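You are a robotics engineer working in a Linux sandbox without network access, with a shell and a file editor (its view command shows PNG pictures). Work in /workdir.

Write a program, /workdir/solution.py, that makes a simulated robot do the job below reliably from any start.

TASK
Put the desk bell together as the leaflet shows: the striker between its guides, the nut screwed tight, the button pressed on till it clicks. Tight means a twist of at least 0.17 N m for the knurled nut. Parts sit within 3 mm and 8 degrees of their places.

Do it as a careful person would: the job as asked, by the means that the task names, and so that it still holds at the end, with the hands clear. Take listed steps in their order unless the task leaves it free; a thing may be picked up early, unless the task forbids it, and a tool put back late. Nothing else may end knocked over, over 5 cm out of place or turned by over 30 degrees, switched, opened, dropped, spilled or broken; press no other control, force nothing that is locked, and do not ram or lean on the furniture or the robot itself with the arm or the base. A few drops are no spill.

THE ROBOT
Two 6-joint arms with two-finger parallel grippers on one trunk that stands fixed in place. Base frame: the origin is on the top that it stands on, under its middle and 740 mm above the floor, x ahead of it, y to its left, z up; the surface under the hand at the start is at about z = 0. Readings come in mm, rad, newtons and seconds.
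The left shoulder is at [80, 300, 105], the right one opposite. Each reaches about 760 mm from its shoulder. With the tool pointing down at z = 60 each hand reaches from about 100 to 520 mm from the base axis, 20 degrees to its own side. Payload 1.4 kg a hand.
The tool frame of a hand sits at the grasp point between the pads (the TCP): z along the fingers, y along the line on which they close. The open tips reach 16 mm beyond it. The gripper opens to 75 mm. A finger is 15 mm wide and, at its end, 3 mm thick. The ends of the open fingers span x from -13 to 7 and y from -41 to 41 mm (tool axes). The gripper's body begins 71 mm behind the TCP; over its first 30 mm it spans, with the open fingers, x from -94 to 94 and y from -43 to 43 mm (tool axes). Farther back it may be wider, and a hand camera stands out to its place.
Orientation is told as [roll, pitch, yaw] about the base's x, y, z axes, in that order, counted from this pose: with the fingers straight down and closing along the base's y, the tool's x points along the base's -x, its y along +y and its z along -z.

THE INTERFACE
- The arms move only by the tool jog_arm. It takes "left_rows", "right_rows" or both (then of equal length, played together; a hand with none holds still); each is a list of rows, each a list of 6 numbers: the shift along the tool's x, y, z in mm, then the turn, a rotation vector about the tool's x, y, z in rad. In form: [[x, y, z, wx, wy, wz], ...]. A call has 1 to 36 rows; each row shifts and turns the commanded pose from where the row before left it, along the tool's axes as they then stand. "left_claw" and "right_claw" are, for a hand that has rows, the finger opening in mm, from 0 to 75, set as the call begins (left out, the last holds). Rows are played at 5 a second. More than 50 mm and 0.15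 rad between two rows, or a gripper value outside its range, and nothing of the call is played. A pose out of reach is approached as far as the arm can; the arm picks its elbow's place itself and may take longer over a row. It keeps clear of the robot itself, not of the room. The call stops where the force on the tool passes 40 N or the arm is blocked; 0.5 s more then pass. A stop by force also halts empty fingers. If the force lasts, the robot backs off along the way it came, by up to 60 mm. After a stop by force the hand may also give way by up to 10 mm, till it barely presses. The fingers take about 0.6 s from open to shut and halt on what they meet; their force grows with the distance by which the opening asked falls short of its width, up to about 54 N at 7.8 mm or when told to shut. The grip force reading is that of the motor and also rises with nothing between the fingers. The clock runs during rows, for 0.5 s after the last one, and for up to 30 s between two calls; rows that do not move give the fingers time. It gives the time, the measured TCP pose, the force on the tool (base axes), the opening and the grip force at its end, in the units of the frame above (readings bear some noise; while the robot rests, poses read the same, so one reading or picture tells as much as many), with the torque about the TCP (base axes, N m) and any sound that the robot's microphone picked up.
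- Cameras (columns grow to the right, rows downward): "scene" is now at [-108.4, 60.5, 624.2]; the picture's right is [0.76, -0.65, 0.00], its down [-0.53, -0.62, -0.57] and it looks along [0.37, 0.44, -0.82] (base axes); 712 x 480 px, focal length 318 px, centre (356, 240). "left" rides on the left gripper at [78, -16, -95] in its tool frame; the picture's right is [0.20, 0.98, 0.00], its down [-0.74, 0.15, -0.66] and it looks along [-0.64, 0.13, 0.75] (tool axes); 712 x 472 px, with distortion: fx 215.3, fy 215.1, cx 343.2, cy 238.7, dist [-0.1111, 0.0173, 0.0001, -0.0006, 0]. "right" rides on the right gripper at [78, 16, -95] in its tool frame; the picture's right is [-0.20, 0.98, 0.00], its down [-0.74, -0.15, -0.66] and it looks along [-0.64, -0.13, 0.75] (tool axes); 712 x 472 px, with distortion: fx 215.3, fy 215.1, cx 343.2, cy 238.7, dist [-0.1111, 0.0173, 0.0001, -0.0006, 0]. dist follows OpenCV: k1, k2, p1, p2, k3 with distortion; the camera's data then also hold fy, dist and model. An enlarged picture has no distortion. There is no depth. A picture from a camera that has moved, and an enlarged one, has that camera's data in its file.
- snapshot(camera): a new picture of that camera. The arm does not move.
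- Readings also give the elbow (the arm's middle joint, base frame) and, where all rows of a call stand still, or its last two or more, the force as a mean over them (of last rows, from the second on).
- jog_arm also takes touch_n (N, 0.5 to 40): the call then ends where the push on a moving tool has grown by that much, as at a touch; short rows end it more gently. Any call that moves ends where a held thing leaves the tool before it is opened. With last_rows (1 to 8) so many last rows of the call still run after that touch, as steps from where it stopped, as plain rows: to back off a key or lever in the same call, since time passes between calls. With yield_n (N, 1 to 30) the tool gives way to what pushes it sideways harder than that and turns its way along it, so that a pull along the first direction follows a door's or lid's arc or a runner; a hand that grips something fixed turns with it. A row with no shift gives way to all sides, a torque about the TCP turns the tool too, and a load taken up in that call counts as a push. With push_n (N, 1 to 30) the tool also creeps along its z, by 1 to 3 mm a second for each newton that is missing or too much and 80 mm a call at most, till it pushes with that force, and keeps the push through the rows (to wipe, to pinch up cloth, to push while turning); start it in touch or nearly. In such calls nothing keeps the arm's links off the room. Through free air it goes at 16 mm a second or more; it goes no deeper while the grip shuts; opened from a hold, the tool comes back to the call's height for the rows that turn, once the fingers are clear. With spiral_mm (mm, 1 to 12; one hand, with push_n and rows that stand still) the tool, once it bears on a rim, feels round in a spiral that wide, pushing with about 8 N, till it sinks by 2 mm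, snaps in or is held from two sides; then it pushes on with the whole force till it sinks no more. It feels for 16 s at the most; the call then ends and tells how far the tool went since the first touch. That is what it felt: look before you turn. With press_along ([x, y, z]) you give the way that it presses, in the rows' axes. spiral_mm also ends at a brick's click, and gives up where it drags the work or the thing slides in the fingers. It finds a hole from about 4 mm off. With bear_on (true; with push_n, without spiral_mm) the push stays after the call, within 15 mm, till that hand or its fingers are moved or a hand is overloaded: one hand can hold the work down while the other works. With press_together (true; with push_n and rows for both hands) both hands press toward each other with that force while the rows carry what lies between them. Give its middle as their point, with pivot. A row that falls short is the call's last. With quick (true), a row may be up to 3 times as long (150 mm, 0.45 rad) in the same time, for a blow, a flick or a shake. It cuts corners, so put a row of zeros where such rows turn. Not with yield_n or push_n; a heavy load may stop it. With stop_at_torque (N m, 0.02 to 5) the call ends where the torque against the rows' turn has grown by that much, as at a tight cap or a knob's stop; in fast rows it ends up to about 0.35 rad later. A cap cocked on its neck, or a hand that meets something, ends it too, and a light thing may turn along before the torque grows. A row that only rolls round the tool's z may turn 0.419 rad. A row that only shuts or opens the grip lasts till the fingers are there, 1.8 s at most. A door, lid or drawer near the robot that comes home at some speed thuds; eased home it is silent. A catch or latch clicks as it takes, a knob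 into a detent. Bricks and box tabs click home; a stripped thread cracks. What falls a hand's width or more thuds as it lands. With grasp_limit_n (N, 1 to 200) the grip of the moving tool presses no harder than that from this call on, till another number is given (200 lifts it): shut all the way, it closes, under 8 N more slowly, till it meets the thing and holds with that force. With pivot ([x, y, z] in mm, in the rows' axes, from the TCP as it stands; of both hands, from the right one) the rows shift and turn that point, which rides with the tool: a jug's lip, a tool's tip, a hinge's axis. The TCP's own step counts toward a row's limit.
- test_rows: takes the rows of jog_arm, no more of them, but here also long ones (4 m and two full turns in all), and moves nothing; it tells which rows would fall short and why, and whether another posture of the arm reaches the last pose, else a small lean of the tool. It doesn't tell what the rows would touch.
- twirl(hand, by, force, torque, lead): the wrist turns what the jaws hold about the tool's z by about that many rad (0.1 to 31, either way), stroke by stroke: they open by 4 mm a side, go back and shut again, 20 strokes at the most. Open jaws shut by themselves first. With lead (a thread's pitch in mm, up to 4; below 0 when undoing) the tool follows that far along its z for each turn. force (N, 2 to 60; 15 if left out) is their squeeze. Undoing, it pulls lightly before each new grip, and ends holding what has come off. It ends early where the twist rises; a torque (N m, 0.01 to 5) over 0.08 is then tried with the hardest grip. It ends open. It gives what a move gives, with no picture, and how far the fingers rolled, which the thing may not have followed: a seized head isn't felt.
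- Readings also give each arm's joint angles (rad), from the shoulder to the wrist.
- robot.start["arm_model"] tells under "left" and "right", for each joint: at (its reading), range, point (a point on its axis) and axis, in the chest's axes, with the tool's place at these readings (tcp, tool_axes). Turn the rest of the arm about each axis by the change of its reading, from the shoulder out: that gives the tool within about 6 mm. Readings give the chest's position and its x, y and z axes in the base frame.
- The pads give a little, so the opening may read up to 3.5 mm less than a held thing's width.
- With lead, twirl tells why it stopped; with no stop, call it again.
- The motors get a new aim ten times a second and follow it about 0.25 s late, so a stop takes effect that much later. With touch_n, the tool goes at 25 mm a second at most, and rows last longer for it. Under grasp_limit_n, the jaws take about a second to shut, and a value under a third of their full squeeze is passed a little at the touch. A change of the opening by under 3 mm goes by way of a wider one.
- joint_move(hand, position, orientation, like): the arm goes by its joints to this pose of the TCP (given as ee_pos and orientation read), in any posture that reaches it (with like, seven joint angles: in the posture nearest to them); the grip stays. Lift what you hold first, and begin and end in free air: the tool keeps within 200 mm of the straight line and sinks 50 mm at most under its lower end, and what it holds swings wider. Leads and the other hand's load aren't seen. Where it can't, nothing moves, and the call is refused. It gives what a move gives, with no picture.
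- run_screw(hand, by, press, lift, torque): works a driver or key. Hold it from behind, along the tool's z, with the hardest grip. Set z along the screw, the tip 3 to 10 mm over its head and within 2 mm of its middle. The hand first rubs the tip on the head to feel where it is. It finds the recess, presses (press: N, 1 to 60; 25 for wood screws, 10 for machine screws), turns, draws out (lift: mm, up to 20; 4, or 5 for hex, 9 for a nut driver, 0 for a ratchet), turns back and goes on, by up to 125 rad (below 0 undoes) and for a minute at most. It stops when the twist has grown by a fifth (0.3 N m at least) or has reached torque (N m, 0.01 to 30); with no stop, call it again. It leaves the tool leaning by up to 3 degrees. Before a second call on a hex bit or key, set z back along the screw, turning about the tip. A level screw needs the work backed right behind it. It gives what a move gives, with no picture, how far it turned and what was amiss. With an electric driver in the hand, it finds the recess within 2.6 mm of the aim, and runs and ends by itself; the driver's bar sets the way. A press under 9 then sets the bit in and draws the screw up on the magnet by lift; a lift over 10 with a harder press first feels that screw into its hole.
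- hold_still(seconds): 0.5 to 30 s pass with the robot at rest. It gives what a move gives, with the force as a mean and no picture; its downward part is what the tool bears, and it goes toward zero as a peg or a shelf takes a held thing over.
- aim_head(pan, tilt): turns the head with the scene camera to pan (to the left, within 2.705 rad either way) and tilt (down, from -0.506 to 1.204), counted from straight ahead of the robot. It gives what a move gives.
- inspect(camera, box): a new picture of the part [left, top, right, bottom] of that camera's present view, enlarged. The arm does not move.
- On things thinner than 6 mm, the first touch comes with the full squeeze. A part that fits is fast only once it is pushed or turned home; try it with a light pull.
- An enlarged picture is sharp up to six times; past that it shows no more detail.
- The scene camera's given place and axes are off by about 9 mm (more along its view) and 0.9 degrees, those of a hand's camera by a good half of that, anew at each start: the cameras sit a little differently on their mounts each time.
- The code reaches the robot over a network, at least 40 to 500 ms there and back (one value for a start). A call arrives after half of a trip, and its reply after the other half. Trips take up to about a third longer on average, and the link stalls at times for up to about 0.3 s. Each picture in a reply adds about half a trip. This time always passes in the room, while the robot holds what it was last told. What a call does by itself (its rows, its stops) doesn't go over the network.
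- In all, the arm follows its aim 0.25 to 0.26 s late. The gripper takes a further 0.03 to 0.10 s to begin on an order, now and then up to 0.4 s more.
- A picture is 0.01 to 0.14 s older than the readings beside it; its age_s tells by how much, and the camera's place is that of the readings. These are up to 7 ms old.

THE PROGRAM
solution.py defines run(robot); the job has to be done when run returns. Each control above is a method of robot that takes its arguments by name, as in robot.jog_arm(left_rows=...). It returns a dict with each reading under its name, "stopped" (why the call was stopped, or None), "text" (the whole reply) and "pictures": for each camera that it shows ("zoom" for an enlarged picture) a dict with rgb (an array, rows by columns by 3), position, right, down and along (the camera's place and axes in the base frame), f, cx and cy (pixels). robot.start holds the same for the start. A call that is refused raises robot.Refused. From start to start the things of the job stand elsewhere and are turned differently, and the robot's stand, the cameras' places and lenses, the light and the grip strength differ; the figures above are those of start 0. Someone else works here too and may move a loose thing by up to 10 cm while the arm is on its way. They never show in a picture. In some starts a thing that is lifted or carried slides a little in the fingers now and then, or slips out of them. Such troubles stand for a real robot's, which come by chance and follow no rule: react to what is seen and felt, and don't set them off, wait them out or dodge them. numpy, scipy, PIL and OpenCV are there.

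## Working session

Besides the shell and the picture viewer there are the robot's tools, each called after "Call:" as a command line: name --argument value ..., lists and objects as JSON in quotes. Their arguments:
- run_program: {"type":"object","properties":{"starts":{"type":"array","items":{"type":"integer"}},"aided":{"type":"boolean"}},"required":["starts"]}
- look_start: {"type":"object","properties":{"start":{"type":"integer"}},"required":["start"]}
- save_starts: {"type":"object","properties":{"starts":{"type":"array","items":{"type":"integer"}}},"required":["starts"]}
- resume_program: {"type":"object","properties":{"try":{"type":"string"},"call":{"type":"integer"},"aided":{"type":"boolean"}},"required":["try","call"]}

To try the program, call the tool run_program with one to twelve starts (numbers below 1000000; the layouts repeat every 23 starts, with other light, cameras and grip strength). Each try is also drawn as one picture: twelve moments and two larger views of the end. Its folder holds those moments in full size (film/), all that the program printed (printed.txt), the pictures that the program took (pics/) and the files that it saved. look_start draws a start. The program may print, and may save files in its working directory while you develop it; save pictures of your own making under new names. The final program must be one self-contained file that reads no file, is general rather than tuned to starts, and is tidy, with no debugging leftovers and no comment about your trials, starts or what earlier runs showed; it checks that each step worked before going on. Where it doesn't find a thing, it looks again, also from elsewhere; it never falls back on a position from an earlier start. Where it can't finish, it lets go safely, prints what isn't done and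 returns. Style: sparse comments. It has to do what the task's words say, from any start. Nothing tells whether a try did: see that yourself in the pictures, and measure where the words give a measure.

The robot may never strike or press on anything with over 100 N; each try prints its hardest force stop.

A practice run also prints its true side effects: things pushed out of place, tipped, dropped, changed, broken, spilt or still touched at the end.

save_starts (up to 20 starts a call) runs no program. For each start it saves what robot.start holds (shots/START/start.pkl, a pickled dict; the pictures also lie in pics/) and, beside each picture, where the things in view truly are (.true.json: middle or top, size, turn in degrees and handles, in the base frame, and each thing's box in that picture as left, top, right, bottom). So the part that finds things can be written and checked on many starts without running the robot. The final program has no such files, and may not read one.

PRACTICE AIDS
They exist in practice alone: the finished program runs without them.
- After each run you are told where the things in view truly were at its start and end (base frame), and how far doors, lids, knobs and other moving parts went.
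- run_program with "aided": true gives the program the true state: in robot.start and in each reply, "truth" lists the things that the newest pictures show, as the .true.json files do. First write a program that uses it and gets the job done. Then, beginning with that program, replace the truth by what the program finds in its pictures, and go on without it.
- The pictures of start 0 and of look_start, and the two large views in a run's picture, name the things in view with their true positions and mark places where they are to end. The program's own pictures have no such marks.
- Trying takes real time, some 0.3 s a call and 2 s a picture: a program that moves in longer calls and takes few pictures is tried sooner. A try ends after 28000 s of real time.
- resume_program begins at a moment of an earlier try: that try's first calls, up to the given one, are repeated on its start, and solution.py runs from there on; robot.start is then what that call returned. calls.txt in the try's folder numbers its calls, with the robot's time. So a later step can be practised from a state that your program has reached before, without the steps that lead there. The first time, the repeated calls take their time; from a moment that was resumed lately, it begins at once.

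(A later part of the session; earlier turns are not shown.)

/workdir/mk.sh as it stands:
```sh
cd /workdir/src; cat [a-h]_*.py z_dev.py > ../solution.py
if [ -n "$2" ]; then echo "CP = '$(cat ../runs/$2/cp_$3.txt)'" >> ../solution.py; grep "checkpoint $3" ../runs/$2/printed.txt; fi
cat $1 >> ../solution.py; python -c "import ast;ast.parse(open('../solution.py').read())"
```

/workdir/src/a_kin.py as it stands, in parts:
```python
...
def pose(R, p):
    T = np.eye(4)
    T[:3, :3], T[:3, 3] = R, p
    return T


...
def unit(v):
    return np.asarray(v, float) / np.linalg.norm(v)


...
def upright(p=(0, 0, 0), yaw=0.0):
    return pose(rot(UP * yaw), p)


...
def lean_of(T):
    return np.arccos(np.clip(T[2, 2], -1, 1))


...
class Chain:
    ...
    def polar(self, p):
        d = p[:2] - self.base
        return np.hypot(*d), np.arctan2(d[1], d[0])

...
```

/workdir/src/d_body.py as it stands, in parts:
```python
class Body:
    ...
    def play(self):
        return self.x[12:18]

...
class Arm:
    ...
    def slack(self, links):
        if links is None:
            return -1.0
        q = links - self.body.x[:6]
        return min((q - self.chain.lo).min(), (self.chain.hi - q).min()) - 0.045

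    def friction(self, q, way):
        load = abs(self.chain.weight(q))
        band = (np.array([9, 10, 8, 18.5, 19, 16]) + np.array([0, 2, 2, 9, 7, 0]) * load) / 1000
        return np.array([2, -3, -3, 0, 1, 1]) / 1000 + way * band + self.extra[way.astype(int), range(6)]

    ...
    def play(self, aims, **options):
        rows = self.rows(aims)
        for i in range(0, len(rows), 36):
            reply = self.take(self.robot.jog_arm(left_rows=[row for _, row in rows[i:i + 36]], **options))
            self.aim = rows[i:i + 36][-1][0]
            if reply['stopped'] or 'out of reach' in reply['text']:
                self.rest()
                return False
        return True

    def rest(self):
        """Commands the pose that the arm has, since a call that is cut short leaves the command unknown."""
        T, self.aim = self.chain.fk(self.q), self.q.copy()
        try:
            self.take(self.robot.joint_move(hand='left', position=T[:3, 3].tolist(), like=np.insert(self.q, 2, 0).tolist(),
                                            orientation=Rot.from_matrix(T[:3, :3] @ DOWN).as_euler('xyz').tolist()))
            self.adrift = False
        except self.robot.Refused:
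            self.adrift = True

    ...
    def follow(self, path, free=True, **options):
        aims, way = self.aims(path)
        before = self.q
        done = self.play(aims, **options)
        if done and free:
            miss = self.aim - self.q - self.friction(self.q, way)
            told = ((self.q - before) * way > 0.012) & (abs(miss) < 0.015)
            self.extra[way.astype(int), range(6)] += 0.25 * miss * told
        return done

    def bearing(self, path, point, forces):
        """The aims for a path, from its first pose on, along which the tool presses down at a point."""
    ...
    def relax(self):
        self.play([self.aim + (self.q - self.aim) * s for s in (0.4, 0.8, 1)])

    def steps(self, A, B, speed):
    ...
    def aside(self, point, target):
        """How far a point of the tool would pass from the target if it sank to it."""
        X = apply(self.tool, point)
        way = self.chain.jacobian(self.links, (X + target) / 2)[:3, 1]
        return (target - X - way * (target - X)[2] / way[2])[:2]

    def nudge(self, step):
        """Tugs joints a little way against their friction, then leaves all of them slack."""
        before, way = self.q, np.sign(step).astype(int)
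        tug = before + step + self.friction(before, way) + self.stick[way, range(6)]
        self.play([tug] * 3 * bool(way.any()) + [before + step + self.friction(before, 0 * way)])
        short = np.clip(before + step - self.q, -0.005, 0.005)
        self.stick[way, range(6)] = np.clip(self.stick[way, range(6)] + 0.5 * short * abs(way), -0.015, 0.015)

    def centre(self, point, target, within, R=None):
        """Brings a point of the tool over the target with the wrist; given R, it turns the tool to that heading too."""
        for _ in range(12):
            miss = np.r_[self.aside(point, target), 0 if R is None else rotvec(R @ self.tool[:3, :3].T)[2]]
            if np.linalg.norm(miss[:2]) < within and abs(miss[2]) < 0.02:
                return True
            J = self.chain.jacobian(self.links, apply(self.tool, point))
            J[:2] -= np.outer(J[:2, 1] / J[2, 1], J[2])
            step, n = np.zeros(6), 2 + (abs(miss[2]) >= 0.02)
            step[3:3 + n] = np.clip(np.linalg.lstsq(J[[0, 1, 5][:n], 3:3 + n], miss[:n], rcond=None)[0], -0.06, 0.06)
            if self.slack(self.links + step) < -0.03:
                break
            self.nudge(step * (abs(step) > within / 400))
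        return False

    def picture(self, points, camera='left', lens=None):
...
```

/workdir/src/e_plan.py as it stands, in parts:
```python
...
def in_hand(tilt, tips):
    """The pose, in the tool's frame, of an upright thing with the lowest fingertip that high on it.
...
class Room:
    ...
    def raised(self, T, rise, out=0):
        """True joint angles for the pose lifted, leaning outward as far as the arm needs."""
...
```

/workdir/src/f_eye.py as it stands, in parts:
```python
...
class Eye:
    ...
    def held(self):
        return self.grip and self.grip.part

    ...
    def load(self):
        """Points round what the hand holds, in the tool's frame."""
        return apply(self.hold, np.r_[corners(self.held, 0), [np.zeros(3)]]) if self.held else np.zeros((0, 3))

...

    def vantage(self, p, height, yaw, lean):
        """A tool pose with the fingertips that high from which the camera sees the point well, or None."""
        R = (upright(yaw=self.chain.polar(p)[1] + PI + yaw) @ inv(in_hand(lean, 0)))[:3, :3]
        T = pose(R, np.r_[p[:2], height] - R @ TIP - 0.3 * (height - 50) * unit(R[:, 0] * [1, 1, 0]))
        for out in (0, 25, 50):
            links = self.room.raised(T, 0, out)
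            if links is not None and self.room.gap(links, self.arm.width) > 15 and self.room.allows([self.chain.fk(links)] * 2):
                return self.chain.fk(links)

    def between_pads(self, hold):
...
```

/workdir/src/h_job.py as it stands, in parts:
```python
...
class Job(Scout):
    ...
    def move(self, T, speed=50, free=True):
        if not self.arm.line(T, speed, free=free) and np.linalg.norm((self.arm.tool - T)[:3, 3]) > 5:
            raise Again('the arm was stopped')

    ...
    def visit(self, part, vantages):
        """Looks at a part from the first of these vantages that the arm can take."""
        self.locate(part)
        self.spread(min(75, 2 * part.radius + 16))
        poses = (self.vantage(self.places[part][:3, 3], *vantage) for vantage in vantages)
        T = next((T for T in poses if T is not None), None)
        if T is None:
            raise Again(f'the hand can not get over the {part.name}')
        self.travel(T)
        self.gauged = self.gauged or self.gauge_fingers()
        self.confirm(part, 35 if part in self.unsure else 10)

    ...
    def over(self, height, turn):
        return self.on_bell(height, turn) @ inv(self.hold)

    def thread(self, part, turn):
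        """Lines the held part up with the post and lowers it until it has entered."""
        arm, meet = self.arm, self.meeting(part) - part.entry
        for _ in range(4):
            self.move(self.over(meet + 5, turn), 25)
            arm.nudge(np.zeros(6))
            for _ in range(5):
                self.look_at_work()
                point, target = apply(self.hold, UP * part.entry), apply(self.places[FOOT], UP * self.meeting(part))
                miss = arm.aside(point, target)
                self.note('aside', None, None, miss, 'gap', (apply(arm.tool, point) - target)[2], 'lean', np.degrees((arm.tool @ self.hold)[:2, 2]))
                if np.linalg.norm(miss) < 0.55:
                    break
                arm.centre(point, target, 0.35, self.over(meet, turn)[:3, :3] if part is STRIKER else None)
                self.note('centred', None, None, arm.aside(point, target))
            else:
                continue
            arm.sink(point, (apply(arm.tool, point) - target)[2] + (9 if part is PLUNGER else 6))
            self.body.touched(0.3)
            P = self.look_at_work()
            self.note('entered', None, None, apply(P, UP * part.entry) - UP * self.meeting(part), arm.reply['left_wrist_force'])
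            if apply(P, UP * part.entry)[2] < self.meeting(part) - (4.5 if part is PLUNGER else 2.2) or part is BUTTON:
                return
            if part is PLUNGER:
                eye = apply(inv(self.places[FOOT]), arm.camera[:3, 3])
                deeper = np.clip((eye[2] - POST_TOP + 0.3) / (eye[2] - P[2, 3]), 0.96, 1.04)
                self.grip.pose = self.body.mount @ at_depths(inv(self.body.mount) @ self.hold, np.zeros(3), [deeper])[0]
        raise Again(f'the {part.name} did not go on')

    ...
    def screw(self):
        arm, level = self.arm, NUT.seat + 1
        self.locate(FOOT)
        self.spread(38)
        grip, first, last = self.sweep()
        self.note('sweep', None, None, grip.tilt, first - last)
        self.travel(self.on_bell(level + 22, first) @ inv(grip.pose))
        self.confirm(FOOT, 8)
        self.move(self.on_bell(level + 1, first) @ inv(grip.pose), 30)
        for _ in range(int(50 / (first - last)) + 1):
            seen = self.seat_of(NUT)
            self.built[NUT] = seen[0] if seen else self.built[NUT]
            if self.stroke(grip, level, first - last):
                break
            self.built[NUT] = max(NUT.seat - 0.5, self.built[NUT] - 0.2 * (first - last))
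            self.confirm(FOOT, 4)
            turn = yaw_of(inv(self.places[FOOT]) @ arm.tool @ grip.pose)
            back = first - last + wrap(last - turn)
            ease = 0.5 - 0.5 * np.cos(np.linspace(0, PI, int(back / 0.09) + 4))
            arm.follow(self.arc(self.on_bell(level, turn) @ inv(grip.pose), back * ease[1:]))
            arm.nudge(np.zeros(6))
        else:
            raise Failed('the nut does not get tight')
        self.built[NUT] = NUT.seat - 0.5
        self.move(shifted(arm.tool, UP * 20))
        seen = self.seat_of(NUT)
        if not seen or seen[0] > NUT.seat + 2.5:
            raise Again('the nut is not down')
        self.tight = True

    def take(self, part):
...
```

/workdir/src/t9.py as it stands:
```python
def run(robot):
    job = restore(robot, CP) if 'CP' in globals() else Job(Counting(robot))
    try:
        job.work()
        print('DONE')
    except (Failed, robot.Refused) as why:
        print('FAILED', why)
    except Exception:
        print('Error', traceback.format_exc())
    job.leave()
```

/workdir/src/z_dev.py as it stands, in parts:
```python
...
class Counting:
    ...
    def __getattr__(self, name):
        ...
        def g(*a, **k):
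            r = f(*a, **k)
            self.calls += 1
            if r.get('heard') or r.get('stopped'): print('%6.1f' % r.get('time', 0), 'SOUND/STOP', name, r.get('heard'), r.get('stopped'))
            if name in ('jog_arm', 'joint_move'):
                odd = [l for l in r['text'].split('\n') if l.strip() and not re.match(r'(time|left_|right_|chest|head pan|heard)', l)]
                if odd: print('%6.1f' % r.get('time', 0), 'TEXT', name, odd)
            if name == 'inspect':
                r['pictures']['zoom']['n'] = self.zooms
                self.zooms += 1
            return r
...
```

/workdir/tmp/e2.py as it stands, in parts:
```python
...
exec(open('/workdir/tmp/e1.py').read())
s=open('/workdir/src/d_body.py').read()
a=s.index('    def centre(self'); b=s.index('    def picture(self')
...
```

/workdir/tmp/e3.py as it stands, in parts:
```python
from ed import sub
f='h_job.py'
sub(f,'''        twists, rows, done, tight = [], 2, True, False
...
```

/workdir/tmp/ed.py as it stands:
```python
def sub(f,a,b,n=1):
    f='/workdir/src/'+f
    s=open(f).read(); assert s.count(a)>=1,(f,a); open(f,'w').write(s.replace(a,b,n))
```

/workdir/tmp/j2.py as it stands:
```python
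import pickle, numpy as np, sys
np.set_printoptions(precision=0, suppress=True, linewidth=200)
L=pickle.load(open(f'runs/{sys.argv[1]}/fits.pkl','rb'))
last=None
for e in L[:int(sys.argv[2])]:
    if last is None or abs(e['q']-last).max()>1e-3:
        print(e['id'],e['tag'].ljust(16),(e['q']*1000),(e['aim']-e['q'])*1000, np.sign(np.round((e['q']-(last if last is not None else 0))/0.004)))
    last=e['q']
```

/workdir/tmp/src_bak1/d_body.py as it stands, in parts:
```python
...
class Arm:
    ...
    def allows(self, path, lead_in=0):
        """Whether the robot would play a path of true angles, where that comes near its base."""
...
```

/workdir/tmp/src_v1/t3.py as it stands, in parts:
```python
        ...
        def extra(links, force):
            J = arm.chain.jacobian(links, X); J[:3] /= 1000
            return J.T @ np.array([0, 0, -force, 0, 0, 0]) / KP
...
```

```bash
cd /workdir && grep -n -E "aside|centred|AGAIN|grip |seated|entered|sweep|twists|SOUND|miss" runs/045_start14/printed.txt | cut -c1-170 | head -100; ./py tmp/j2.py 045_start14 175 | tail -75
```

```text
22:  91.1 grip striker 0 11.000 True [ 2.57 -0.35  2.54  1.09  1.43 -0.8 ]
26: 118.9 miss [ 0.15 -0.12 -0.19] 0.078
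35: 131.8 aside [ 0.81 -3.63] gap 3.960 lean [-0.68 -0.76]
36: 145.8 centred [ 0.18 -0.  ]
39: 145.8 aside [ 0.21 -0.58] gap 5.275 lean [-2.45  0.03]
40: 147.9 centred [ 0.12 -0.07]
43: 147.9 aside [ 0.19 -0.39] gap 5.276 lean [-2.39 -0.34]
46: 149.8 entered [ 0.3  -0.77 -5.57] [1.6, 1.7, 0.2]
52: 153.9 seated [ 0.55 -0.33 15.15] 13 [-1.5, 0.1, 5.2]
57: 170.6 grip spacer 0 16.880 False [-1.4  -0.13  2.34  0.94  1.57 -0.03]
61: 176.7 miss [ 0.07  2.04 -0.13] 0.330
70: 197.4 aside [0.73 0.53] gap 5.452 lean [0.18 0.66]
71: 214.3 centred [0.03 0.03]
74: 214.3 aside [-0.08 -0.98] gap 7.334 lean [-1.46  0.11]
75: 220.8 centred [ 0.04 -0.03]
78: 220.8 aside [0.31 0.25] gap 8.051 lean [-2.4  -0.03]
81: 222.7 entered [-0.37 -0.57 -5.32] [0.5, 1.8, 0.0]
84: 225.2 seated [-0.49  0.26 17.93] 17 [-0.7, -3.8, 1.2]
89: 238.3 grip washer 0 22 False [ 0.17 -0.13  2.34  0.93  1.57 -0.02]
93: 244.4 miss [ 0.54 -0.47  0.1 ] -0.354
103: 263.4 aside [ 1.08 -1.62] gap 5.168 lean [-0.12 -0.02]
104: 267.0 centred [-0.19 -0.18]
107: 267.0 aside [0.45 0.18] gap 5.393 lean [-0.8   0.21]
112: 269.0 entered [-0.41 -0.41 -4.6 ] [0.7, 0.8, 0.3]
115: 275.8 seated [ 0.09  0.57 40.26] 39 [-0.9, -1.2, 0.9]
120: 287.8 grip gong 0 58 False [1.04 0.39 1.8  0.95 1.57 0.06]
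124: 293.7 miss [0.77 0.29 0.05] 0.802
133: 309.5 aside [ 3.59 -2.24] gap 4.249 lean [-0.36  0.11]
134: 317.9 centred [0.15 0.09]
137: 317.9 aside [0.17 0.21] gap 3.075 lean [-2.48  0.1 ]
140: 319.9 entered [ 0.92 -0.46 -5.46] [-0.2, 1.3, 0.7]
143: 321.8 seated [-0.57  0.41 17.69] 17 [0.2, -3.4, 1.6]
148: 336.2 grip nut 0 25.000 False [1.24 0.27 1.95 0.92 1.57 0.45]
152: 342.6 miss [ 0.13  0.23 -0.56] 0.254
161: 359.3 aside [ 0.55 -2.6 ] gap 5.603 lean [0.05 0.08]
162: 364.4 centred [0.31 0.07]
165: 364.4 aside [0.34 0.09] gap 5.856 lean [-0.33  0.55]
168: 366.4 entered [-0.03 -0.03 -5.24] [2.5, 1.3, 0.5]
171: 366.4 seated [-0.29  0.19 49.77] 45 [2.5, 1.3, 0.5]
174: 372.5 sweep 0 4.200
178: 393.7 regrip [ 0.63 -1.45 -1.44] [ 0.4  -0.19 -1.4 ]
179: 408.6 twists [0, -0.08, 0.08, 0.06, 0.08, 0.06, 0.07] [-2.3, -2.7, 18.8] 23.800
183: 427.7 regrip [ 1.44 -0.79 -0.57] [-0.07  0.02 -0.34]
184: 442.7 twists [0, -0.04, 0.05, 0.07, 0.08, 0.08, 0.09] [-1.5, -1.8, 19.6] 22.900
188: 463.3 regrip [ 1.17  0.17 -0.5 ] [0.32 0.24 0.18]
189: 478.4 twists [0, -0.01, 0.12, 0.02, 0.09, 0.06, 0.05] [-1.0, 0.1, 19.2] 23.600
193: 496.2 regrip [ 1.85 -0.84  0.38] [ 0.13 -0.36  0.61]
194: 511.3 twists [0, -0.04, 0.08, 0.1, 0.08, 0.08, 0.08] [-0.8, 0.1, 19.0] 23.800
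198: 545.5 regrip [ 2.38  0.22 -0.83] [ 0.46  1.04 -2.85]
199: 566.8 twists [0, -0.02, 0.08, 0.06, 0.08, 0.06, 0.09, 0.06, 0.07, 0.08, 0.11, 0.07, 0.08, 0.06, 0.09, 0.07] [0.6, -1.1, 20.7] 23.000
203: 588.0 regrip [ 3.14  1.33 -0.55] [ 0.38  0.27 -1.13]
204: 609.1 twists [0, -0.01, 0.06, 0.07, 0.08, 0.08, 0.06, 0.05, 0.07, 0.1, 0.05, 0.08, 0.08, 0.09, 0.14, 0.23] [-1.0, -1.3, 18.3] 23.200
208: 643.0 regrip [ 3.84  0.45 -0.84] [ 0.91  2.95 -9.94]
209: 646.4 AGAIN the fingers missed the nut
210: 647.6 sweep 0 4.200
214: 674.6 regrip [ 2.17  0.68 -3.34] [  1.39   3.94 -13.31]
215: 678.1 AGAIN the fingers missed the nut
216: 679.4 sweep 0 4.200
220: 706.4 regrip [ 1.62  0.73 -3.57] [  0.66   2.56 -14.77]
221: 709.8 AGAIN the fingers missed the nut
222: 711.1 sweep 0 4.200
226: 732.2 regrip [ 0.35 -2.52 -2.69] [ -1.11   4.27 -18.44]
227: 735.5 AGAIN the fingers missed the nut
228: 736.8 sweep 0 4.200
232: 748.2 regrip [ 0.36  0.09 -2.99] [ 0.09  0.89 -4.85]
233: 754.6 twists [0, -0.02, 0.37, 0.01, 0.57] [-0.9, 1.7, 14.4] 22.700
238: 765.9 grip plunger 0 9.000 False [-0.43 -0.23  2.27  1.11  1.57 -0.03]
242: 771.2 miss [ 0.3  -3.62 -0.58] -3.455
244: 779.0 miss [-0.41 -0.51 -0.16] -0.314
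253: 799.9 aside [3.05 0.34] gap 5.271 lean [-0.27  0.84]
254: 818.6 centred [1.75 0.26]
257: 818.6 aside [1.9  0.07] gap 16.320 lean [-6.39  2.45]
258: 837.5 centred [2.36 0.42]
261: 837.5 aside [ 1.93 -0.48] gap 31.521 lean [-12.76   5.03]
262: 856.3 centred [4.62 1.4 ]
265: 856.3 aside [3.09 0.52] gap 49.381 lean [-19.36   8.8 ]
266: 870.6 centred [4.67 1.33]
269: 870.6 aside [3.54 0.43] gap 69.104 lean [-25.43  13.14]
270: 870.6 centred [3.54 0.43]
273: 883.5 aside [ 2.48 -3.4 ] gap 3.494 lean [-0.03  0.06]
274: 902.2 centred [ 2.7  -0.34]
277: 902.2 aside [ 3.06 -0.27] gap 17.343 lean [-7.4   3.07]
278: 920.8 centred [3.89 0.7 ]
281: 920.8 aside [ 3.1  -0.49] gap 35.272 lean [-15.06   6.55]
282: 939.8 centred [4.74 1.43]
285: 939.8 aside [3.58 0.29] gap 62.326 lean [-23.91  12.84]
286: 945.4 centred [ 3.91 -0.4 ]
289: 945.4 aside [ 3.26 -0.91] gap 71.080 lean [-26.13  14.67]
290: 945.4 centred [ 3.26 -0.91]
295: 957.9 aside [ 1.47 -0.38] gap 7.738 lean [-0.12  1.24]
296: 979.0 centred [1.36 0.48]
299: 979.0 aside [1.5  0.61] gap 24.970 lean [-5.49  5.31]
300: 997.7 centred [ 3.55 -0.01]
303: 997.7 aside [ 3.17 -1.03] gap 47.538 lean [-11.39  10.26]
304:1016.5 centred [4.79 0.5 ]
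307:1016.5 aside [ 4.05 -0.76] gap 75.394 lean [-19.26  16.9 ]
308:1021.8 centred [ 4.99 -0.75]
311:1021.8 aside [ 4.71 -1.48] gap 84.010 lean [-21.49  18.84]
312:1021.8 centred [ 4.71 -1.48]
317:1033.8 aside [ 0.88 -1.35] gap 6.366 lean [0.05 0.76]
55 washer           [ 175. -159. 2297.  960. 1541.  -37.] [ -1.  18.  11. -14. -19.  -0.] [ 1.  1.  1. -1. -1.  0.]
56 washer           [ 176. -136. 2335.  901. 1539.  -31.] [  2.  18.  10. -15. -17.  13.] [ 0.  1.  1. -1. -1.  1.]
57 held washer      [ 180. -134. 2337.  897. 1539.  -24.] [ -2.  16.   8. -11. -17.   6.] [ 1.  1.  1. -1.  0.  1.]
58 held washer      [ 185. -176. 2258. 1009. 1541.  -24.] [ -2. -16. -24.  22.   2.   1.] [ 1. -1. -1.  1.  1.  0.]
59 held washer      [ 1553.  -323.  2253.  1175.  1531. -1431.] [ -2.  14.  14. -28.  -1. -14.] [ 1. -1. -1.  1. -1. -1.]
62 held washer      [ 1573.  -323.  2269.  1148.  1546. -1412.] [-2. -3. -3.  0.  1.  1.] [ 1.  0.  1. -1.  1.  1.]
64 held washer      [ 1580.  -321.  2269.  1143.  1559. -1412.] [ 0. -5. -3. -1. -1. -1.] [ 1.  1.  0. -1.  1.  0.]
66 held washer      [ 1588.  -248.  2265.  1145.  1566. -1415.] [-5. 11.  2.  1. -6.  4.] [ 1.  1. -1.  1.  1. -1.]
70 held washer      [ 1292.  -300.  2318.  1112.  1271. -1688.] [-17.  -2.  16.  -2. -24. -21.] [-1. -1.  1. -1. -1. -1.]
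72 foot             [ 1292.  -312.  2234.  1208.  1271. -1698.] [  3. -21. -22.  21.   3.   3.] [ 0. -1. -1.  1.  0. -1.]
74 gong             [1073.  260. 1557. 1180. 1546.   -9.] [-10.  21. -22. -16.  13.  16.] [-1.  1. -1. -1.  1.  1.]
75 gong             [1042.  365. 1703. 1051. 1538.   47.] [ -9.  17.  24. -32. -15.   6.] [-1.  1.  1. -1. -1.  1.]
76 gong             [1054.  370. 1719. 1012. 1539.   54.] [  3.  19.  22. -18.   3.  16.] [ 1.  1.  1. -1.  0.  1.]
77 gong             [1054.  407. 1765.  941. 1539.   61.] [  2.  18.  20. -24.   1.  13.] [ 0.  1.  1. -1.  0.  1.]
78 held gong        [1054.  407. 1765.  937. 1538.   63.] [  2.  18.  20. -20.   2.  11.] [ 0.  0.  0. -1.  0.  1.]
79 held gong        [1052.  379. 1703. 1028. 1539.   61.] [  4. -33. -27.  22.  -0.   3.] [-1. -1. -1.  1.  0. -1.]
80 held gong        [1084. -332. 2265. 1182. 1518. 1431.] [ -7.  14.  12. -27. -19.   4.] [ 1. -1.  1.  1. -1.  1.]
82 held gong        [1101. -314. 2381. 1031. 1522. 1456.] [-1. -3. -3.  2.  1.  1.] [ 1.  1.  1. -1.  1.  1.]
84 held gong        [1119. -314. 2379. 1016. 1555. 1457.] [ 0. -3. -3.  0. -1. -0.] [ 1.  0.  0. -1.  1.  0.]
86 held gong        [1121. -264. 2381. 1012. 1555. 1456.] [ 1. 18. -4.  7.  1.  2.] [ 1.  1.  0. -1.  0.  0.]
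88 held gong        [1084. -283. 2423.  960. 1522. 1443.] [-13. -18.  21. -22. -23. -13.] [-1. -1.  1. -1. -1. -1.]
90 foot             [1082. -337. 2272. 1152. 1520. 1438.] [  3. -16. -24.  23.   2.   5.] [-1. -1. -1.  1. -1. -1.]
92 nut              [1307.  148. 1700. 1154. 1536.  -12.] [  3.  15. -27. -15.   7.   3.] [ 1.  1. -1.  1.  1. -1.]
93 nut              [1237.  232. 1876. 1007. 1541.  431.] [ -8.  21.  10. -23.   1.  14.] [-1.  1.  1. -1.  1.  1.]
94 nut              [1250.  248. 1902.  955. 1543.  447.] [ -1.  21.  16. -19.  -1.  13.] [ 1.  1.  1. -1.  1.  1.]
95 nut              [1241.  269. 1941.  892. 1536.  447.] [ -8.  25.  12. -19. -15.   1.] [-1.  1.  1. -1. -1.  0.]
96 held nut         [1241.  276. 1941.  887. 1532.  447.] [ -8.  18.  12. -14. -11.   1.] [ 0.  1.  0. -1. -1.  0.]
97 held nut         [1246.  239. 1876.  984. 1536.  445.] [  0. -26. -25.  22.  -1.   3.] [ 1. -1. -1.  1.  1. -1.]
98 held nut         [ 1581.  -323.  2250.  1183.  1552. -1403.] [  1.  12.  15. -30.  13. -13.] [ 1. -1.  1.  1.  1. -1.]
100 held nut         [ 1578.  -325.  2271.  1150.  1552. -1401.] [-3. -3. -2.  0.  1.  1.] [-1. -1.  1. -1.  0.  1.]
102 held nut         [ 1585.  -325.  2271.  1140.  1559. -1401.] [ 2. -3. -3.  0.  3.  1.] [ 1.  0.  0. -1.  1.  0.]
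104 held nut         [ 1590.  -257.  2272.  1136.  1560. -1403.] [-3. 19. -3.  8. -0.  3.] [ 1.  1.  0. -1.  0. -1.]
108 foot             [ 1595.  -278.  2231.  1192.  1562. -1403.] [ -4.  -8. -29.  20.  -1.   1.] [ 1. -1. -1.  1.  1.  0.]
110 foot             [1122. -435. 2295. 1237. 1539. 1970.] [-15.   6.  19. -26. -16.   4.] [-1. -1.  1.  1. -1.  1.]
111 foot             [1122. -414. 2377. 1143. 1539. 1977.] [-12.  12.  16. -23. -19.  15.] [ 0.  1.  1. -1.  0.  1.]
113 foot             [ 1564.  -375.  2356.  1119.  1536. -1791.] [ -2.   3.   5.   2. -11.  14.] [ 1.  1. -1. -1. -1. -1.]
114 foot             [1129. -421. 2384. 1133. 1538. 1977.] [ 2. -3. -3.  1.  1.  1.] [-1. -1.  1.  1.  1.  1.]
116 foot             [ 1573.  -370.  2358.  1114.  1543. -1777.] [  0.   7.   3.   3. -11.  16.] [ 1.  1. -1. -1.  1. -1.]
117 foot             [1129. -414. 2381. 1131. 1536. 1977.] [ 2. -3. -3.  3.  1.  1.] [-1. -1.  1.  1. -1.  1.]
119 foot             [ 1566.  -370.  2358.  1114.  1539. -1794.] [ -4.   7.   5.   3. -10.   7.] [ 1.  1. -1. -1.  1. -1.]
120 foot             [1136. -421. 2388. 1129. 1541. 1986.] [-3. -3. -3.  2. -1. -1.] [-1. -1.  1.  1.  1.  1.]
122 foot             [ 1578.  -363.  2356.  1110.  1546. -1761.] [ -9.   7.   4.   4. -12.   2.] [ 1.  1. -1. -1.  1. -1.]
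123 foot             [1140. -422. 2384. 1131. 1538. 1991.] [ 2. -2. -5.  2.  1. -0.] [-1. -1.  1.  1. -1.  1.]
125 foot             [ 1529.  -288.  2288.  1194.  1513. -1901.] [ -7.   2.   5.  -2. -16.   4.] [ 1.  1. -1.  1. -1. -1.]
126 foot             [1136. -419. 2384. 1127. 1531. 1986.] [ 2. -3. -3.  2.  2.  1.] [-1. -1.  1. -1.  1.  1.]
128 foot             [ 1578.  -358.  2346.  1122.  1545. -1744.] [ -5.   7.   1.   4. -14.   2.] [ 1.  1. -1. -1.  1. -1.]
129 foot             [1148. -426. 2386. 1131. 1539. 1990.] [-6. -1. -3.  3.  1. -3.] [-1. -1.  1.  1. -1.  1.]
131 foot             [1145. -428. 2297. 1232. 1545. 1991.] [-14.  14.  12. -26.  -4. -16.] [-1. -1. -1.  1.  1.  0.]
132 foot             [1140. -424. 2374. 1143. 1545. 1986.] [-28.  23.  12. -27. -23. -27.] [-1.  1.  1. -1.  0. -1.]
134 foot             [1147. -429. 2299. 1229. 1550. 1993.] [-17.  16.  11. -25.  -9. -18.] [ 1. -1. -1.  1.  1.  1.]
135 foot             [1134. -426. 2375. 1141. 1541. 1981.] [-22.  26.  13. -27. -20. -22.] [-1.  1.  1. -1. -1. -1.]
137 foot             [1127. -442. 2302. 1241. 1539. 1977.] [-19.  29.   9. -38. -18. -20.] [-1. -1. -1.  1. -1. -1.]
138 foot             [1119. -435. 2384. 1145. 1541. 1970.] [-13.  34.   5. -28.   2. -14.] [-1.  1.  1. -1.  1. -1.]
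140 foot             [1122. -438. 2299. 1227. 1539. 1974.] [-16.  25.  11. -24. -18. -18.] [ 1. -1. -1.  1. -1.  1.]
141 foot             [1129. -426. 2377. 1140. 1541. 1977.] [  1.  29.  10. -28.   2.  -2.] [ 1.  1.  1. -1.  1.  1.]
143 foot             [1129. -333. 2234. 1171. 1532. 1306.] [  1.  -7. -28.  20.   1.   2.] [ 0.  1. -1.  1. -1. -1.]
145 plunger          [-400. -276. 2087. 1183. 1541.  -30.] [  8.  -6.  15. -20.   1.   1.] [-1.  1. -1.  1.  1. -1.]
146 plunger          [-449. -251. 2155. 1201. 1546.  -66.] [ 5. 13. 14. 17. -4.  2.] [-1.  1.  1.  1.  1. -1.]
147 plunger          [-435. -253. 2189. 1169. 1538.  -61.] [ 13. -10.  14. -19. -16.  23.] [ 1. -1.  1. -1. -1.  1.]
148 plunger          [-435. -241. 2257. 1086. 1541.  -59.] [ 19.  18.  16. -23.   1.  23.] [ 0.  1.  1. -1.  1.  1.]
149 plunger          [-450. -239. 2258. 1087. 1511.  -75.] [ 2. -3. -3.  1.  1.  3.] [-1.  1.  0.  0. -1. -1.]
150 held plunger     [-452. -239. 2258. 1086. 1511.  -75.] [ 4. -3. -3.  2.  1.  3.] [-1.  0.  0.  0.  0.  0.]
151 held plunger     [-456. -243. 2162. 1189. 1511.  -75.] [  5. -18. -25.  22.   1.   1.] [-1. -1. -1.  1.  0.  0.]
152 held plunger     [ 1580.  -314.  2075.  1354.  1532. -1415.] [-11.  -7.  15. -21.  -0.   4.] [ 1. -1. -1.  1.  1. -1.]
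154 held plunger     [ 1573.  -344.  2110.  1314.  1534. -1415.] [-7.  2. -3.  2.  1. -3.] [-1. -1.  1. -1.  1.  0.]
156 held plunger     [ 1707.  -372.  2107.  1332.  1648. -1396.] [-9. -1. -3.  0.  1. -3.] [ 1. -1. -1.  1.  1.  1.]
158 held plunger     [ 1871.  -398.  2103.  1367.  1777. -1365.] [-14.   2.  -3.  -1.  -1.  -1.] [ 1. -1. -1.  1.  1.  1.]
160 held plunger     [ 2061.  -407.  2098.  1424.  1916. -1319.] [-19.  -3.  -1.   2.   2.  -6.] [ 1. -1. -1.  1.  1.  1.]
162 held plunger     [ 2246.  -400.  2094.  1511.  2049. -1223.] [-19.  -4.  -3.   6.   2. -10.] [ 1.  1. -1.  1.  1.  1.]
164 held plunger     [ 1573.  -342.  2117.  1321.  1536. -1414.] [-5.  0. -3. -2. -1. -2.] [-1.  1.  1. -1. -1. -1.]
166 held plunger     [ 1740.  -380.  2114.  1330.  1670. -1368.] [-10.  -5.  -3.  -2.   4.  -3.] [ 1. -1. -1.  1.  1.  1.]
168 held plunger     [ 1941.  -400.  2108.  1370.  1827. -1286.] [-19.  -4.  -1.  -1.  -0.  -8.] [ 1. -1. -1.  1.  1.  1.]
170 held plunger     [ 2203.  -403.  2101.  1466.  2025. -1157.] [-21.  -5.  -1.   3.   1. -11.] [ 1. -1. -1.  1.  1.  1.]
172 held plunger     [ 2279.  -401.  2100.  1511.  2077. -1101.] [-22.  -5.  -2.  -3.   3. -19.] [1. 1. 0. 1. 1. 1.]
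174 held plunger     [ 1566.  -347.  2103.  1323.  1538. -1417.] [-4.  2. -3. -2. -1. -3.] [-1.  1.  1. -1. -1. -1.]
```

```bash
cd /workdir && tail -22 runs/045_start8/printed.txt | cut -c1-200; tail -130 runs/045_start8/calls.txt | awk '{print $4}' | uniq -c
```

```text
 465.2 [108] foot 0.502 True [225.67 126.29   0.37] 97.441 moved [ 0.04 -0.05  0.  ] sur 0.954 scale 0.999
 465.2 aside [11.07 32.37] gap 148.037 lean [-46.86 -11.61]
 465.2 centred [11.07 32.37]
 489.7 [109] held gong 0.885 d [-0.    0.01  0.09] [ 0.03  0.04 -0.  ] y -0.065 scale 1.001
 489.7 [110] foot 0.795 True [225.64 126.35   0.38] 97.441 moved [-0.02  0.06  0.01] sur 2.637 scale 1.001
 489.7 aside [6.3  2.28] gap 3.890 lean [-0.48 -0.97]
 511.6 centred [4.51 5.69]
 511.6 [111] held gong 0.802 d [0.02 0.01 0.03] [-0.02  0.13 -0.  ] y -0.069 scale 1.000
 511.6 [112] foot 0.653 False [225.64 126.35   0.38] 97.441 moved [0. 0. 0.] sur 37.500 scale 1.023
 511.6 [113] foot 0.711 False [225.64 126.35   0.38] 97.441 moved [0. 0. 0.] sur 276.954 scale 1.066
 511.6 AGAIN the foot is not where it was
 541.7 [114] leaflet 0.618 [356.48 -38.48]
 541.7 found scene foot 0.788 [221.57 131.81   0.  ] 0.003
 541.7 AGAIN the hand can not get over the foot
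 541.7 AGAIN the hand can not get over the foot
 541.7 AGAIN the hand can not get over the foot
 541.7 AGAIN the hand can not get over the foot
 541.7 AGAIN the hand can not get over the foot
 541.7 AGAIN the hand can not get over the foot
 541.7 AGAIN the hand can not get over the foot
FAILED the hand can not get over the foot
 564.9 [115] held gong 0.814 d [-0.03  0.03 -0.01] [ 0.07 -0.04 -0.  ] y -0.093 scale 1.000
     11 jog_arm
      1 inspect
      4 jog_arm
      3 inspect
      4 jog_arm
      1 inspect
     12 jog_arm
      1 inspect
      4 jog_arm
      3 inspect
      4 jog_arm
      1 inspect
     12 jog_arm
      1 inspect
      5 jog_arm
      3 inspect
      4 jog_arm
      1 inspect
     12 jog_arm
     11 inspect
      1 test_rows
      1 jog_arm
      1 test_rows
      3 jog_arm
      1 aim_head
      1 snapshot
     16 inspect
      1 jog_arm
      1 inspect
      4 jog_arm
      1 test_rows
      1 jog_arm
```

```bash
cd /workdir && cp -r src tmp/src_bak2 && ./py - <<'E'
from ed import sub
sub('z_dev.py',"r'(time|left_|right_|chest|head pan|heard)'","r'(time|left_|right_|chest|head pan|heard|left joints allow)'")
sub('d_body.py',"""            if reply['stopped'] or 'out of reach' in reply['text']:
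                self.rest()
""","""            if reply['stopped'] or 'out of reach' in reply['text']:
                self.aim = self.q
                self.rest()
""")
sub('d_body.py',"""        \"\"\"Commands the pose that the arm has, since a call that is cut short leaves the command unknown.\"\"\"
        T, self.aim = self.chain.fk(self.q), self.q.copy()
        try:
            self.take(self.robot.joint_move(hand='left', position=T[:3, 3].tolist(), like=np.insert(self.q, 2, 0).tolist(),
                                            orientation=Rot.from_matrix(T[:3, :3] @ DOWN).as_euler('xyz').tolist()))
            self.adrift = False
""","""        \"\"\"Commands the pose that the arm has. Rows are relative, and the robot shifts the command where they fall short.\"\"\"
        q, T = self.q, self.chain.fk(self.q)
        try:
            self.take(self.robot.joint_move(hand='left', position=T[:3, 3].tolist(), like=np.insert(q, 2, 0).tolist(),
                                            orientation=Rot.from_matrix(T[:3, :3] @ DOWN).as_euler('xyz').tolist()))
            self.aim, self.adrift = q, False
""")
sub('d_body.py',"""            self.extra[way.astype(int), range(6)] += 0.25 * miss * told
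        return done
""","""            self.extra[way.astype(int), range(6)] += 0.25 * miss * told
            self.rest()
        return done
""")
sub('d_body.py',"""        self.play([self.aim + (self.q - self.aim) * s for s in (0.4, 0.8, 1)])
""","""        if self.play([self.aim + (self.q - self.aim) * s for s in (0.4, 0.8, 1)]):
            self.rest()
""")
sub('d_body.py',"""        self.play([tug] * 3 * bool(way.any()) + [before + step + self.friction(before, 0 * way)])
""","""        self.play([tug] * 3 + [before + step + self.friction(before, 0 * way)])
""")
sub('d_body.py',"""        for _ in range(12):
            miss = np.r_""","""        start = self.q
        for _ in range(10):
            miss = np.r_""")
sub('d_body.py',"""            if self.slack(self.links + step) < -0.03:
                break
            self.nudge(step * (abs(step) > within / 400))
        return False
""","""            if self.slack(self.links + step) < -0.03 or (abs(self.q - start)[:5] > [0.03, 0.03, 0.03, 0.07, 0.07]).any():
                break
            self.nudge(step * (abs(step) > within / 400))
        self.rest()
        return False
""")
sub('h_job.py',"""            self.move(self.over(meet + 5, turn), 25)
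            arm.nudge(np.zeros(6))
""","""            self.move(self.over(meet + 5, turn), 25)
""")
sub('h_job.py',"""back * ease[1:]))
            arm.nudge(np.zeros(6))
""","""back * ease[1:]))
""")
sub('h_job.py',"""                if np.linalg.norm(miss) < 0.55:
                    break
                arm.centre(point, target, 0.35, self.over(meet, turn)[:3, :3] if part is STRIKER else None)
                self.note('centred', None, None, arm.aside(point, target))
            else:
                continue
""","""                if np.linalg.norm(miss) < 0.55 or lean_of(arm.tool @ self.hold) > 0.1:
                    break
                arm.centre(point, target, 0.35, self.over(meet, turn)[:3, :3] if part is STRIKER else None)
                self.note('centred', None, None, arm.aside(point, target))
            if np.linalg.norm(miss) >= 0.55:
                continue
""")
sub('h_job.py',"""        poses = (self.vantage(self.places[part][:3, 3], *vantage) for vantage in vantages)
""","""        poses = (self.vantage(part, *vantage) for vantage in vantages)
""")
sub('f_eye.py',"""    def vantage(self, p, height, yaw, lean):
        \"\"\"A tool pose with the fingertips that high from which the camera sees the point well, or None.\"\"\"
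        R = (upright(yaw=self.chain.polar(p)[1] + PI + yaw) @ inv(in_hand(lean, 0)))[:3, :3]
        T = pose(R, np.r_[p[:2], height] - R @ TIP - 0.3 * (height - 50) * unit(R[:, 0] * [1, 1, 0]))
        for out in (0, 25, 50):
            links = self.room.raised(T, 0, out)
            if links is not None and self.room.gap(links, self.arm.width) > 15 and self.room.allows([self.chain.fk(links)] * 2):
                return self.chain.fk(links)
""","""    def vantage(self, part, height, yaw, lean):
        \"\"\"A tool pose with the fingertips that high from which the camera sees a part well, or None.\"\"\"
        p, height = self.places[part][:3, 3], height + (max(self.held.tips, 0) + 10 if self.held else 0)
        R = (upright(yaw=self.chain.polar(p)[1] + PI + yaw) @ inv(in_hand(lean, 0)))[:3, :3]
        T = pose(R, np.r_[p[:2], height] - R @ TIP - 0.3 * (height - 50) * unit(R[:, 0] * [1, 1, 0]))
        for out in (0, 25, 50):
            links = self.room.raised(T, 0, out)
            if links is None or self.room.gap(links, self.arm.width, [part], self.load()) < 15:
                continue
            if self.room.allows([self.chain.fk(links)] * 2):
                return self.chain.fk(links)
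""")
E
sh mk.sh t9.py
```

```text
(no output)
```

Call:
run_program --starts '[8,14]'

```text
start 8: the program ran to its end; ended at 977 s after 847 calls; force stops 0; side effects: none; picture: runs/048_start8/film.png
truly, at the start (base frame, mm): bell foot middle [221.0, 127.0, 28.0], turned 98.0 degrees; bell striker middle [299.0, 369.0, 8.0], turned 177.0 degrees; bell spacer middle [363.0, 449.0, 11.0], turned -25.0 degrees; fibre washer middle [310.0, 279.0, 16.0], turned -153.0 degrees; bell gong middle [148.0, 241.0, 14.0], turned 55.0 degrees; bell plunger middle [398.0, 325.0, 36.0], turned -153.0 degrees; knurled nut middle [115.0, 70.0, 5.0], turned 23.0 degrees; bell button middle [-8.0, 249.0, 6.0], turned -35.0 degrees; bell parts board middle [354.0, 302.0, 13.0], turned -153.0 degrees; bell leaflet middle [357.0, -45.0, 133.0], turned -147.0 degrees
truly, at the end (base frame, mm): bell foot middle [221.0, 128.0, 28.0], turned 96.0 degrees; bell striker middle [220.0, 136.0, 20.0], turned 95.0 degrees; bell spacer middle [221.0, 128.0, 28.0], turned 171.0 degrees; fibre washer middle [222.0, 128.0, 41.0], turned 64.0 degrees; bell plunger middle [221.0, 128.0, 48.0], turned 68.0 degrees; bell button middle [70.0, 113.0, 6.0], turned 101.0 degrees; bell leaflet middle [357.0, -45.0, 133.0], turned -147.0 degrees; bell parts board middle [357.0, 302.0, 13.0], turned -153.0 degrees
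0.48] [ 0.1  -0.11  0.  ] y 0.050 scale 0.995
 755.6 [144] foot 0.762 True [227.93 126.35   0.08] 97.235 moved [-0.31 -0.05  0.05] sur 2.176 scale 1.002
 755.6 seated [-0.03 -0.32 19.94] 20 [1.4, -4.2, 0.3]
 761.5 [145] foot 0.730 True [228.22 126.39   0.08] 97.235 moved [ 0.29  0.04 -0.  ] sur 4.983 scale 1.001
 761.5 [146] on bell plunger 0.849 [-0.21 -0.2  19.91] [-0.01 -0.46 19.97] [-0.34 -0.25  0.  ]
checkpoint beforebutton after call 483
 770.7 [147] button 0.890 True [ -5.64 245.33   0.  ] -0.000 moved [-15.9   -8.65   0.  ] sur 0.031 scale 1.001
 770.7 grip button -0.420 16 True [ 2.81  0.01  2.45  1.14  1.62 -0.56]
 881.6 [148] button 0.769 True [ -6.55 245.87   0.04] -11.250 moved [-0.91  0.54  0.04] sur 5.674 scale 1.004
 884.8 [149] button 0.790 True [ -6.75 246.03   0.06] -11.250 moved [-0.21  0.16  0.02] sur 4.989 scale 1.005
 888.1 [150] button 0.750 True [ -6.83 245.99   0.07] -11.250 moved [-0.08 -0.05  0.01] sur 0.485 scale 1.003
 888.1 miss [-1.57  0.18 -2.69] 0.131
 890.2 [151] button 0.820 True [ -6.84 245.92   0.08] -11.250 moved [-0.01 -0.07  0.01] sur 0.673 scale 1.003
 890.2 miss [-1.29  0.31 -3.01] -0.057
 892.5 [152] button 0.839 True [ -6.83 245.97   0.07] -11.250 moved [ 0.02  0.05 -0.  ] sur 0.557 scale 0.998
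 892.5 miss [-0.85  0.25 -2.84] -0.082
 894.8 [153] button 0.834 True [ -6.8  245.9    0.07] -11.250 moved [ 0.02 -0.07 -0.01] sur 1.910 scale 0.999
 894.8 before [-1.68 -0.14 -3.2 ]
 898.1 shut 15.000 35.100
 898.1 [154] held button 0.750 d [-0.11  1.8  -0.04] [0.18 0.11 0.  ] y 0.309 scale 0.998
 901.6 [155] held button 0.786 d [-0.05  0.09 -0.33] [ 0.27  0.1  -0.  ] y 0.285 scale 0.998
 901.6 AGAIN no clear way for the arm
 907.9 AGAIN no clear way for the arm
 907.9 AGAIN no clear way for the arm
 907.9 AGAIN no clear way for the arm
 907.9 AGAIN no clear way for the arm
 907.9 AGAIN no clear way for the arm
 907.9 AGAIN no clear way for the arm
 907.9 AGAIN no clear way for the arm
FAILED no clear way for the arm
 931.7 TEXT jog_arm ["left hand out of reach, approached as far as the arm can: row 17 (row 17: the arm would meet the robot's body; short by 5.0 mm and 0.07 rad)"]
 932.9 AGAIN the arm was stopped on its way
 944.0 TEXT jog_arm ["left hand out of reach, approached as far as the arm can: row 36 (row 36: the arm would meet the robot's body; short by 10.0 mm and 0.017 rad)"]
 945.1 AGAIN the arm was stopped on its way
 962.7 [156] held button 0.735 d [-0.24  0.28 -0.67] [-0.13 -0.11 -0.  ] y 0.154 scale 0.995

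start 14: the program ran to its end; ended at 147 s after 201 calls; force stops 0; side effects: bell striker is still touched; picture: runs/048_start14/film.png
truly, at the start (base frame, mm): bell foot middle [112.0, 118.0, 28.0], turned -159.0 degrees; bell striker middle [1.0, 240.0, 8.0], turned 149.0 degrees; bell spacer middle [103.0, 468.0, 11.0], turned 17.0 degrees; fibre washer middle [244.0, 266.0, 16.0], turned -74.0 degrees; bell gong middle [224.0, 23.0, 14.0], turned 39.0 degrees; bell plunger middle [217.0, 362.0, 36.0], turned -74.0 degrees; knurled nut middle [143.0, 23.0, 5.0], turned 119.0 degrees; bell button middle [101.0, -37.0, 6.0], turned 113.0 degrees; bell leaflet middle [436.0, 237.0, 133.0], turned -101.0 degrees; bell parts board middle [230.0, 315.0, 13.0], turned -74.0 degrees; printer hood middle [215.0, -550.0, 40.0], turned -90.0 degrees; ribbon cassette middle [95.0, -540.0, 14.0], turned -90.0 degrees
truly, at the end (base frame, mm): bell foot middle [112.0, 118.0, 28.0], turned -159.0 degrees; bell striker middle [0.0, 241.0, 98.0], turned 153.0 degrees; fibre washer middle [244.0, 266.0, 16.0], turned -74.0 degrees; bell gong middle [224.0, 23.0, 14.0], turned 39.0 degrees; bell plunger middle [217.0, 362.0, 36.0], turned -74.0 degrees; knurled nut middle [143.0, 23.0, 5.0], turned 119.0 degrees; bell button middle [101.0, -37.0, 6.0], turned 113.0 degrees; bell parts board middle [230.0, 315.0, 13.0], turned -74.0 degrees; printer hood middle [215.0, -550.0, 40.0], turned -90.0 degrees; bell leaflet middle [436.0, 237.0, 133.0], turned -101.0 degrees
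ue [105.29 120.23  -0.  ] -159.878 moved [-22.21  14.23  -0.  ] sur 1.391 scale 1.000
  51.9 [5] foot 0.688 True [104.55 116.98  -0.  ] -159.407 moved [-0.73 -3.25 -0.  ] sur 1.557 scale 1.000
  56.3 [6] foot 0.747 True [104.43 119.3   -0.  ] -159.342 moved [-0.12  2.32  0.  ] sur 2.053 scale 1.000
  60.0 [7] foot 0.728 True [103.74 119.42   0.  ] -159.146 moved [-0.68  0.12  0.  ] sur 5.456 scale 1.001
  65.6 [8] foot 0.748 True [104.37 119.07   0.01] -159.174 moved [ 0.63 -0.36  0.01] sur 4.421 scale 1.002
  70.5 [9] foot 0.716 True [104.35 119.06   0.01] -159.183 moved [-0.02 -0.    0.  ] sur 1.748 scale 1.002
  74.5 [10] foot 0.746 True [104.   118.85   0.01] -159.142 moved [-0.35 -0.22 -0.  ] sur 7.239 scale 1.003
  74.5 body 7 [ -0.47   6.35  -3.41  23.35  30.83   8.76   0.     0.38   2.24   9.31   7.88   0.   399.63  26.49 106.84  76.52  84.43  28.68   0.04   0.83   1.78   2.22  -1.17   0.47   0.18  -1.08   0.27]
  88.3 found left spacer 0.715 [ 90.32 473.64  -0.  ] -0.002
checkpoint beforestriker after call 83
 104.4 [11] striker 0.640 True [ -3.47 234.56   0.04] 147.724 moved [-7.42 -6.27  0.04] sur 2.413 scale 1.012
 104.4 grip striker 0 11.000 True [ 2.59 -0.35  2.55  1.1   1.43 -0.81]
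 128.6 [12] striker 0.707 True [ -3.45 235.8    0.13] 148.382 moved [0.02 1.24 0.09] sur 6.602 scale 1.014
 131.1 [13] striker 0.714 True [ -3.63 235.62   0.19] 148.412 moved [-0.18 -0.18  0.06] sur 6.575 scale 1.015
 133.6 [14] striker 0.750 True [ -3.33 235.82   0.25] 148.269 moved [0.3  0.2  0.05] sur 4.989 scale 1.013
 133.6 miss [ 0.57 -0.41  0.45] 0.247
 133.6 before [-0.71 -0.1   0.46]
 137.1 shut 9.700 29.300
 137.1 [15] held striker 0.515 d [0.25 0.42 2.2 ] [-10.88  -2.17  -0.79] y -0.046 scale 1.012
 140.4 [16] held striker 0.370 d [-0.66 -1.41 -3.38] [ 0.04 -0.45  0.94] y -1.085 scale 0.986
 140.4 [17] held striker wide 0.664 d [-2.28 -1.21 -1.2 ] [  3.46 -15.09   1.39] y -0.406 scale 1.006
 140.4 AGAIN the bell is out of reach with this grip
 144.3 AGAIN the bell is out of reach with this grip
 146.6 AGAIN the bell is out of reach with this grip
 146.6 AGAIN the bell is out of reach with this grip
 146.6 AGAIN the bell is out of reach with this grip
 146.6 AGAIN the bell is out of reach with this grip
 146.6 AGAIN the bell is out of reach with this grip
 146.6 AGAIN the bell is out of reach with this grip
FAILED the bell is out of reach with this grip
 146.6 AGAIN the striker can not be set down there
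 146.6 AGAIN the striker can not be set down there
```

```bash
cd /workdir && cat > tmp/lay.py <<'E'
import json, glob, numpy as np
for s in range(23):
    things={}
    for f in glob.glob(f'shots/{s}/pics/*.true.json')+glob.glob(f'shots/{s}/*.true.json'):
        d=json.load(open(f))
        for t in (d if isinstance(d,list) else d.get('things',d)):
            things[t['name']]=t
    out=[]
    for n,t in things.items():
        p=np.array(t.get('middle') or t.get('top'))
        if 'bell' in n or 'nut' in n or 'washer' in n:
            if 'leaflet' in n or 'board' in n: continue
            d=p[:2]-[60,300]
            out.append((np.hypot(*d),n.split()[-1],np.degrees(np.arctan2(d[1],d[0]))))
    out.sort()
    print(s,len(out),' '.join(f'{n}:{r:.0f}/{a:.0f}' for r,n,a in out if r<150 or r>440 or n=='foot'))
E
./py tmp/lay.py; cat src/t11.py | head -30
```

```text
def run(robot):
    job = Job(Counting(robot))
    arm, chain = job.arm, job.chain
    out = []; rng = np.random.default_rng(1)
    def rec(tag, amp):
        out.append((tag, amp, arm.q.copy(), np.array(arm.reply['left_joint angles'])[[0, 1, 3, 4, 5, 6]], read_pose(arm.reply), arm.extra.copy(), arm.friction(arm.q, np.ones(6)) - arm.friction(arm.q, np.zeros(6))))
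    for r, tilt, yaw in ((200, 0, 1.4), (330, 0, -1.4), (400, 0.4, 0.3)):
        az = 0.5
        T = upright(np.r_[chain.base + r * np.array([np.cos(az), np.sin(az)]), 110], az + PI + yaw) @ inv(in_hand(tilt, 0))
        arm.follow(arm.swing(arm.links, chain.solve(T)))
        mid = np.array([2, -3, -3, 0, 1, 1]) / 1000
        arm.play([arm.q + mid] * 2); rec(r, np.zeros(6))
        for k in range(45):
            amp = rng.choice([-1, 1], 6) * rng.uniform(0.3, 1, 6) * np.array([22, 0, 0, 38, 38, 35]) / 1000
            if k % 3 == 2: amp = amp * [0, 0, 0, 0, 1, 0] + np.eye(6)[2] * rng.choice([-1, 1]) * rng.uniform(10, 35) / 1000
            base = arm.q + mid
            band = arm.friction(arm.q, np.ones(6)) - arm.friction(arm.q, np.zeros(6))
            arm.play([base + amp] * 3 + [base + np.sign(amp) * np.maximum(abs(amp) - band, 0)]); rec(r, amp)
    pickle.dump((out, job.chain.__dict__), open('log.pkl', 'wb'))Traceback (most recent call last):
  File "/workdir/tmp/lay.py", line 13, in <module>
    d=p[:2]-[60,300]
      ~^^^^
IndexError: too many indices for array: array is 0-dimensional, but 1 were indexed
```

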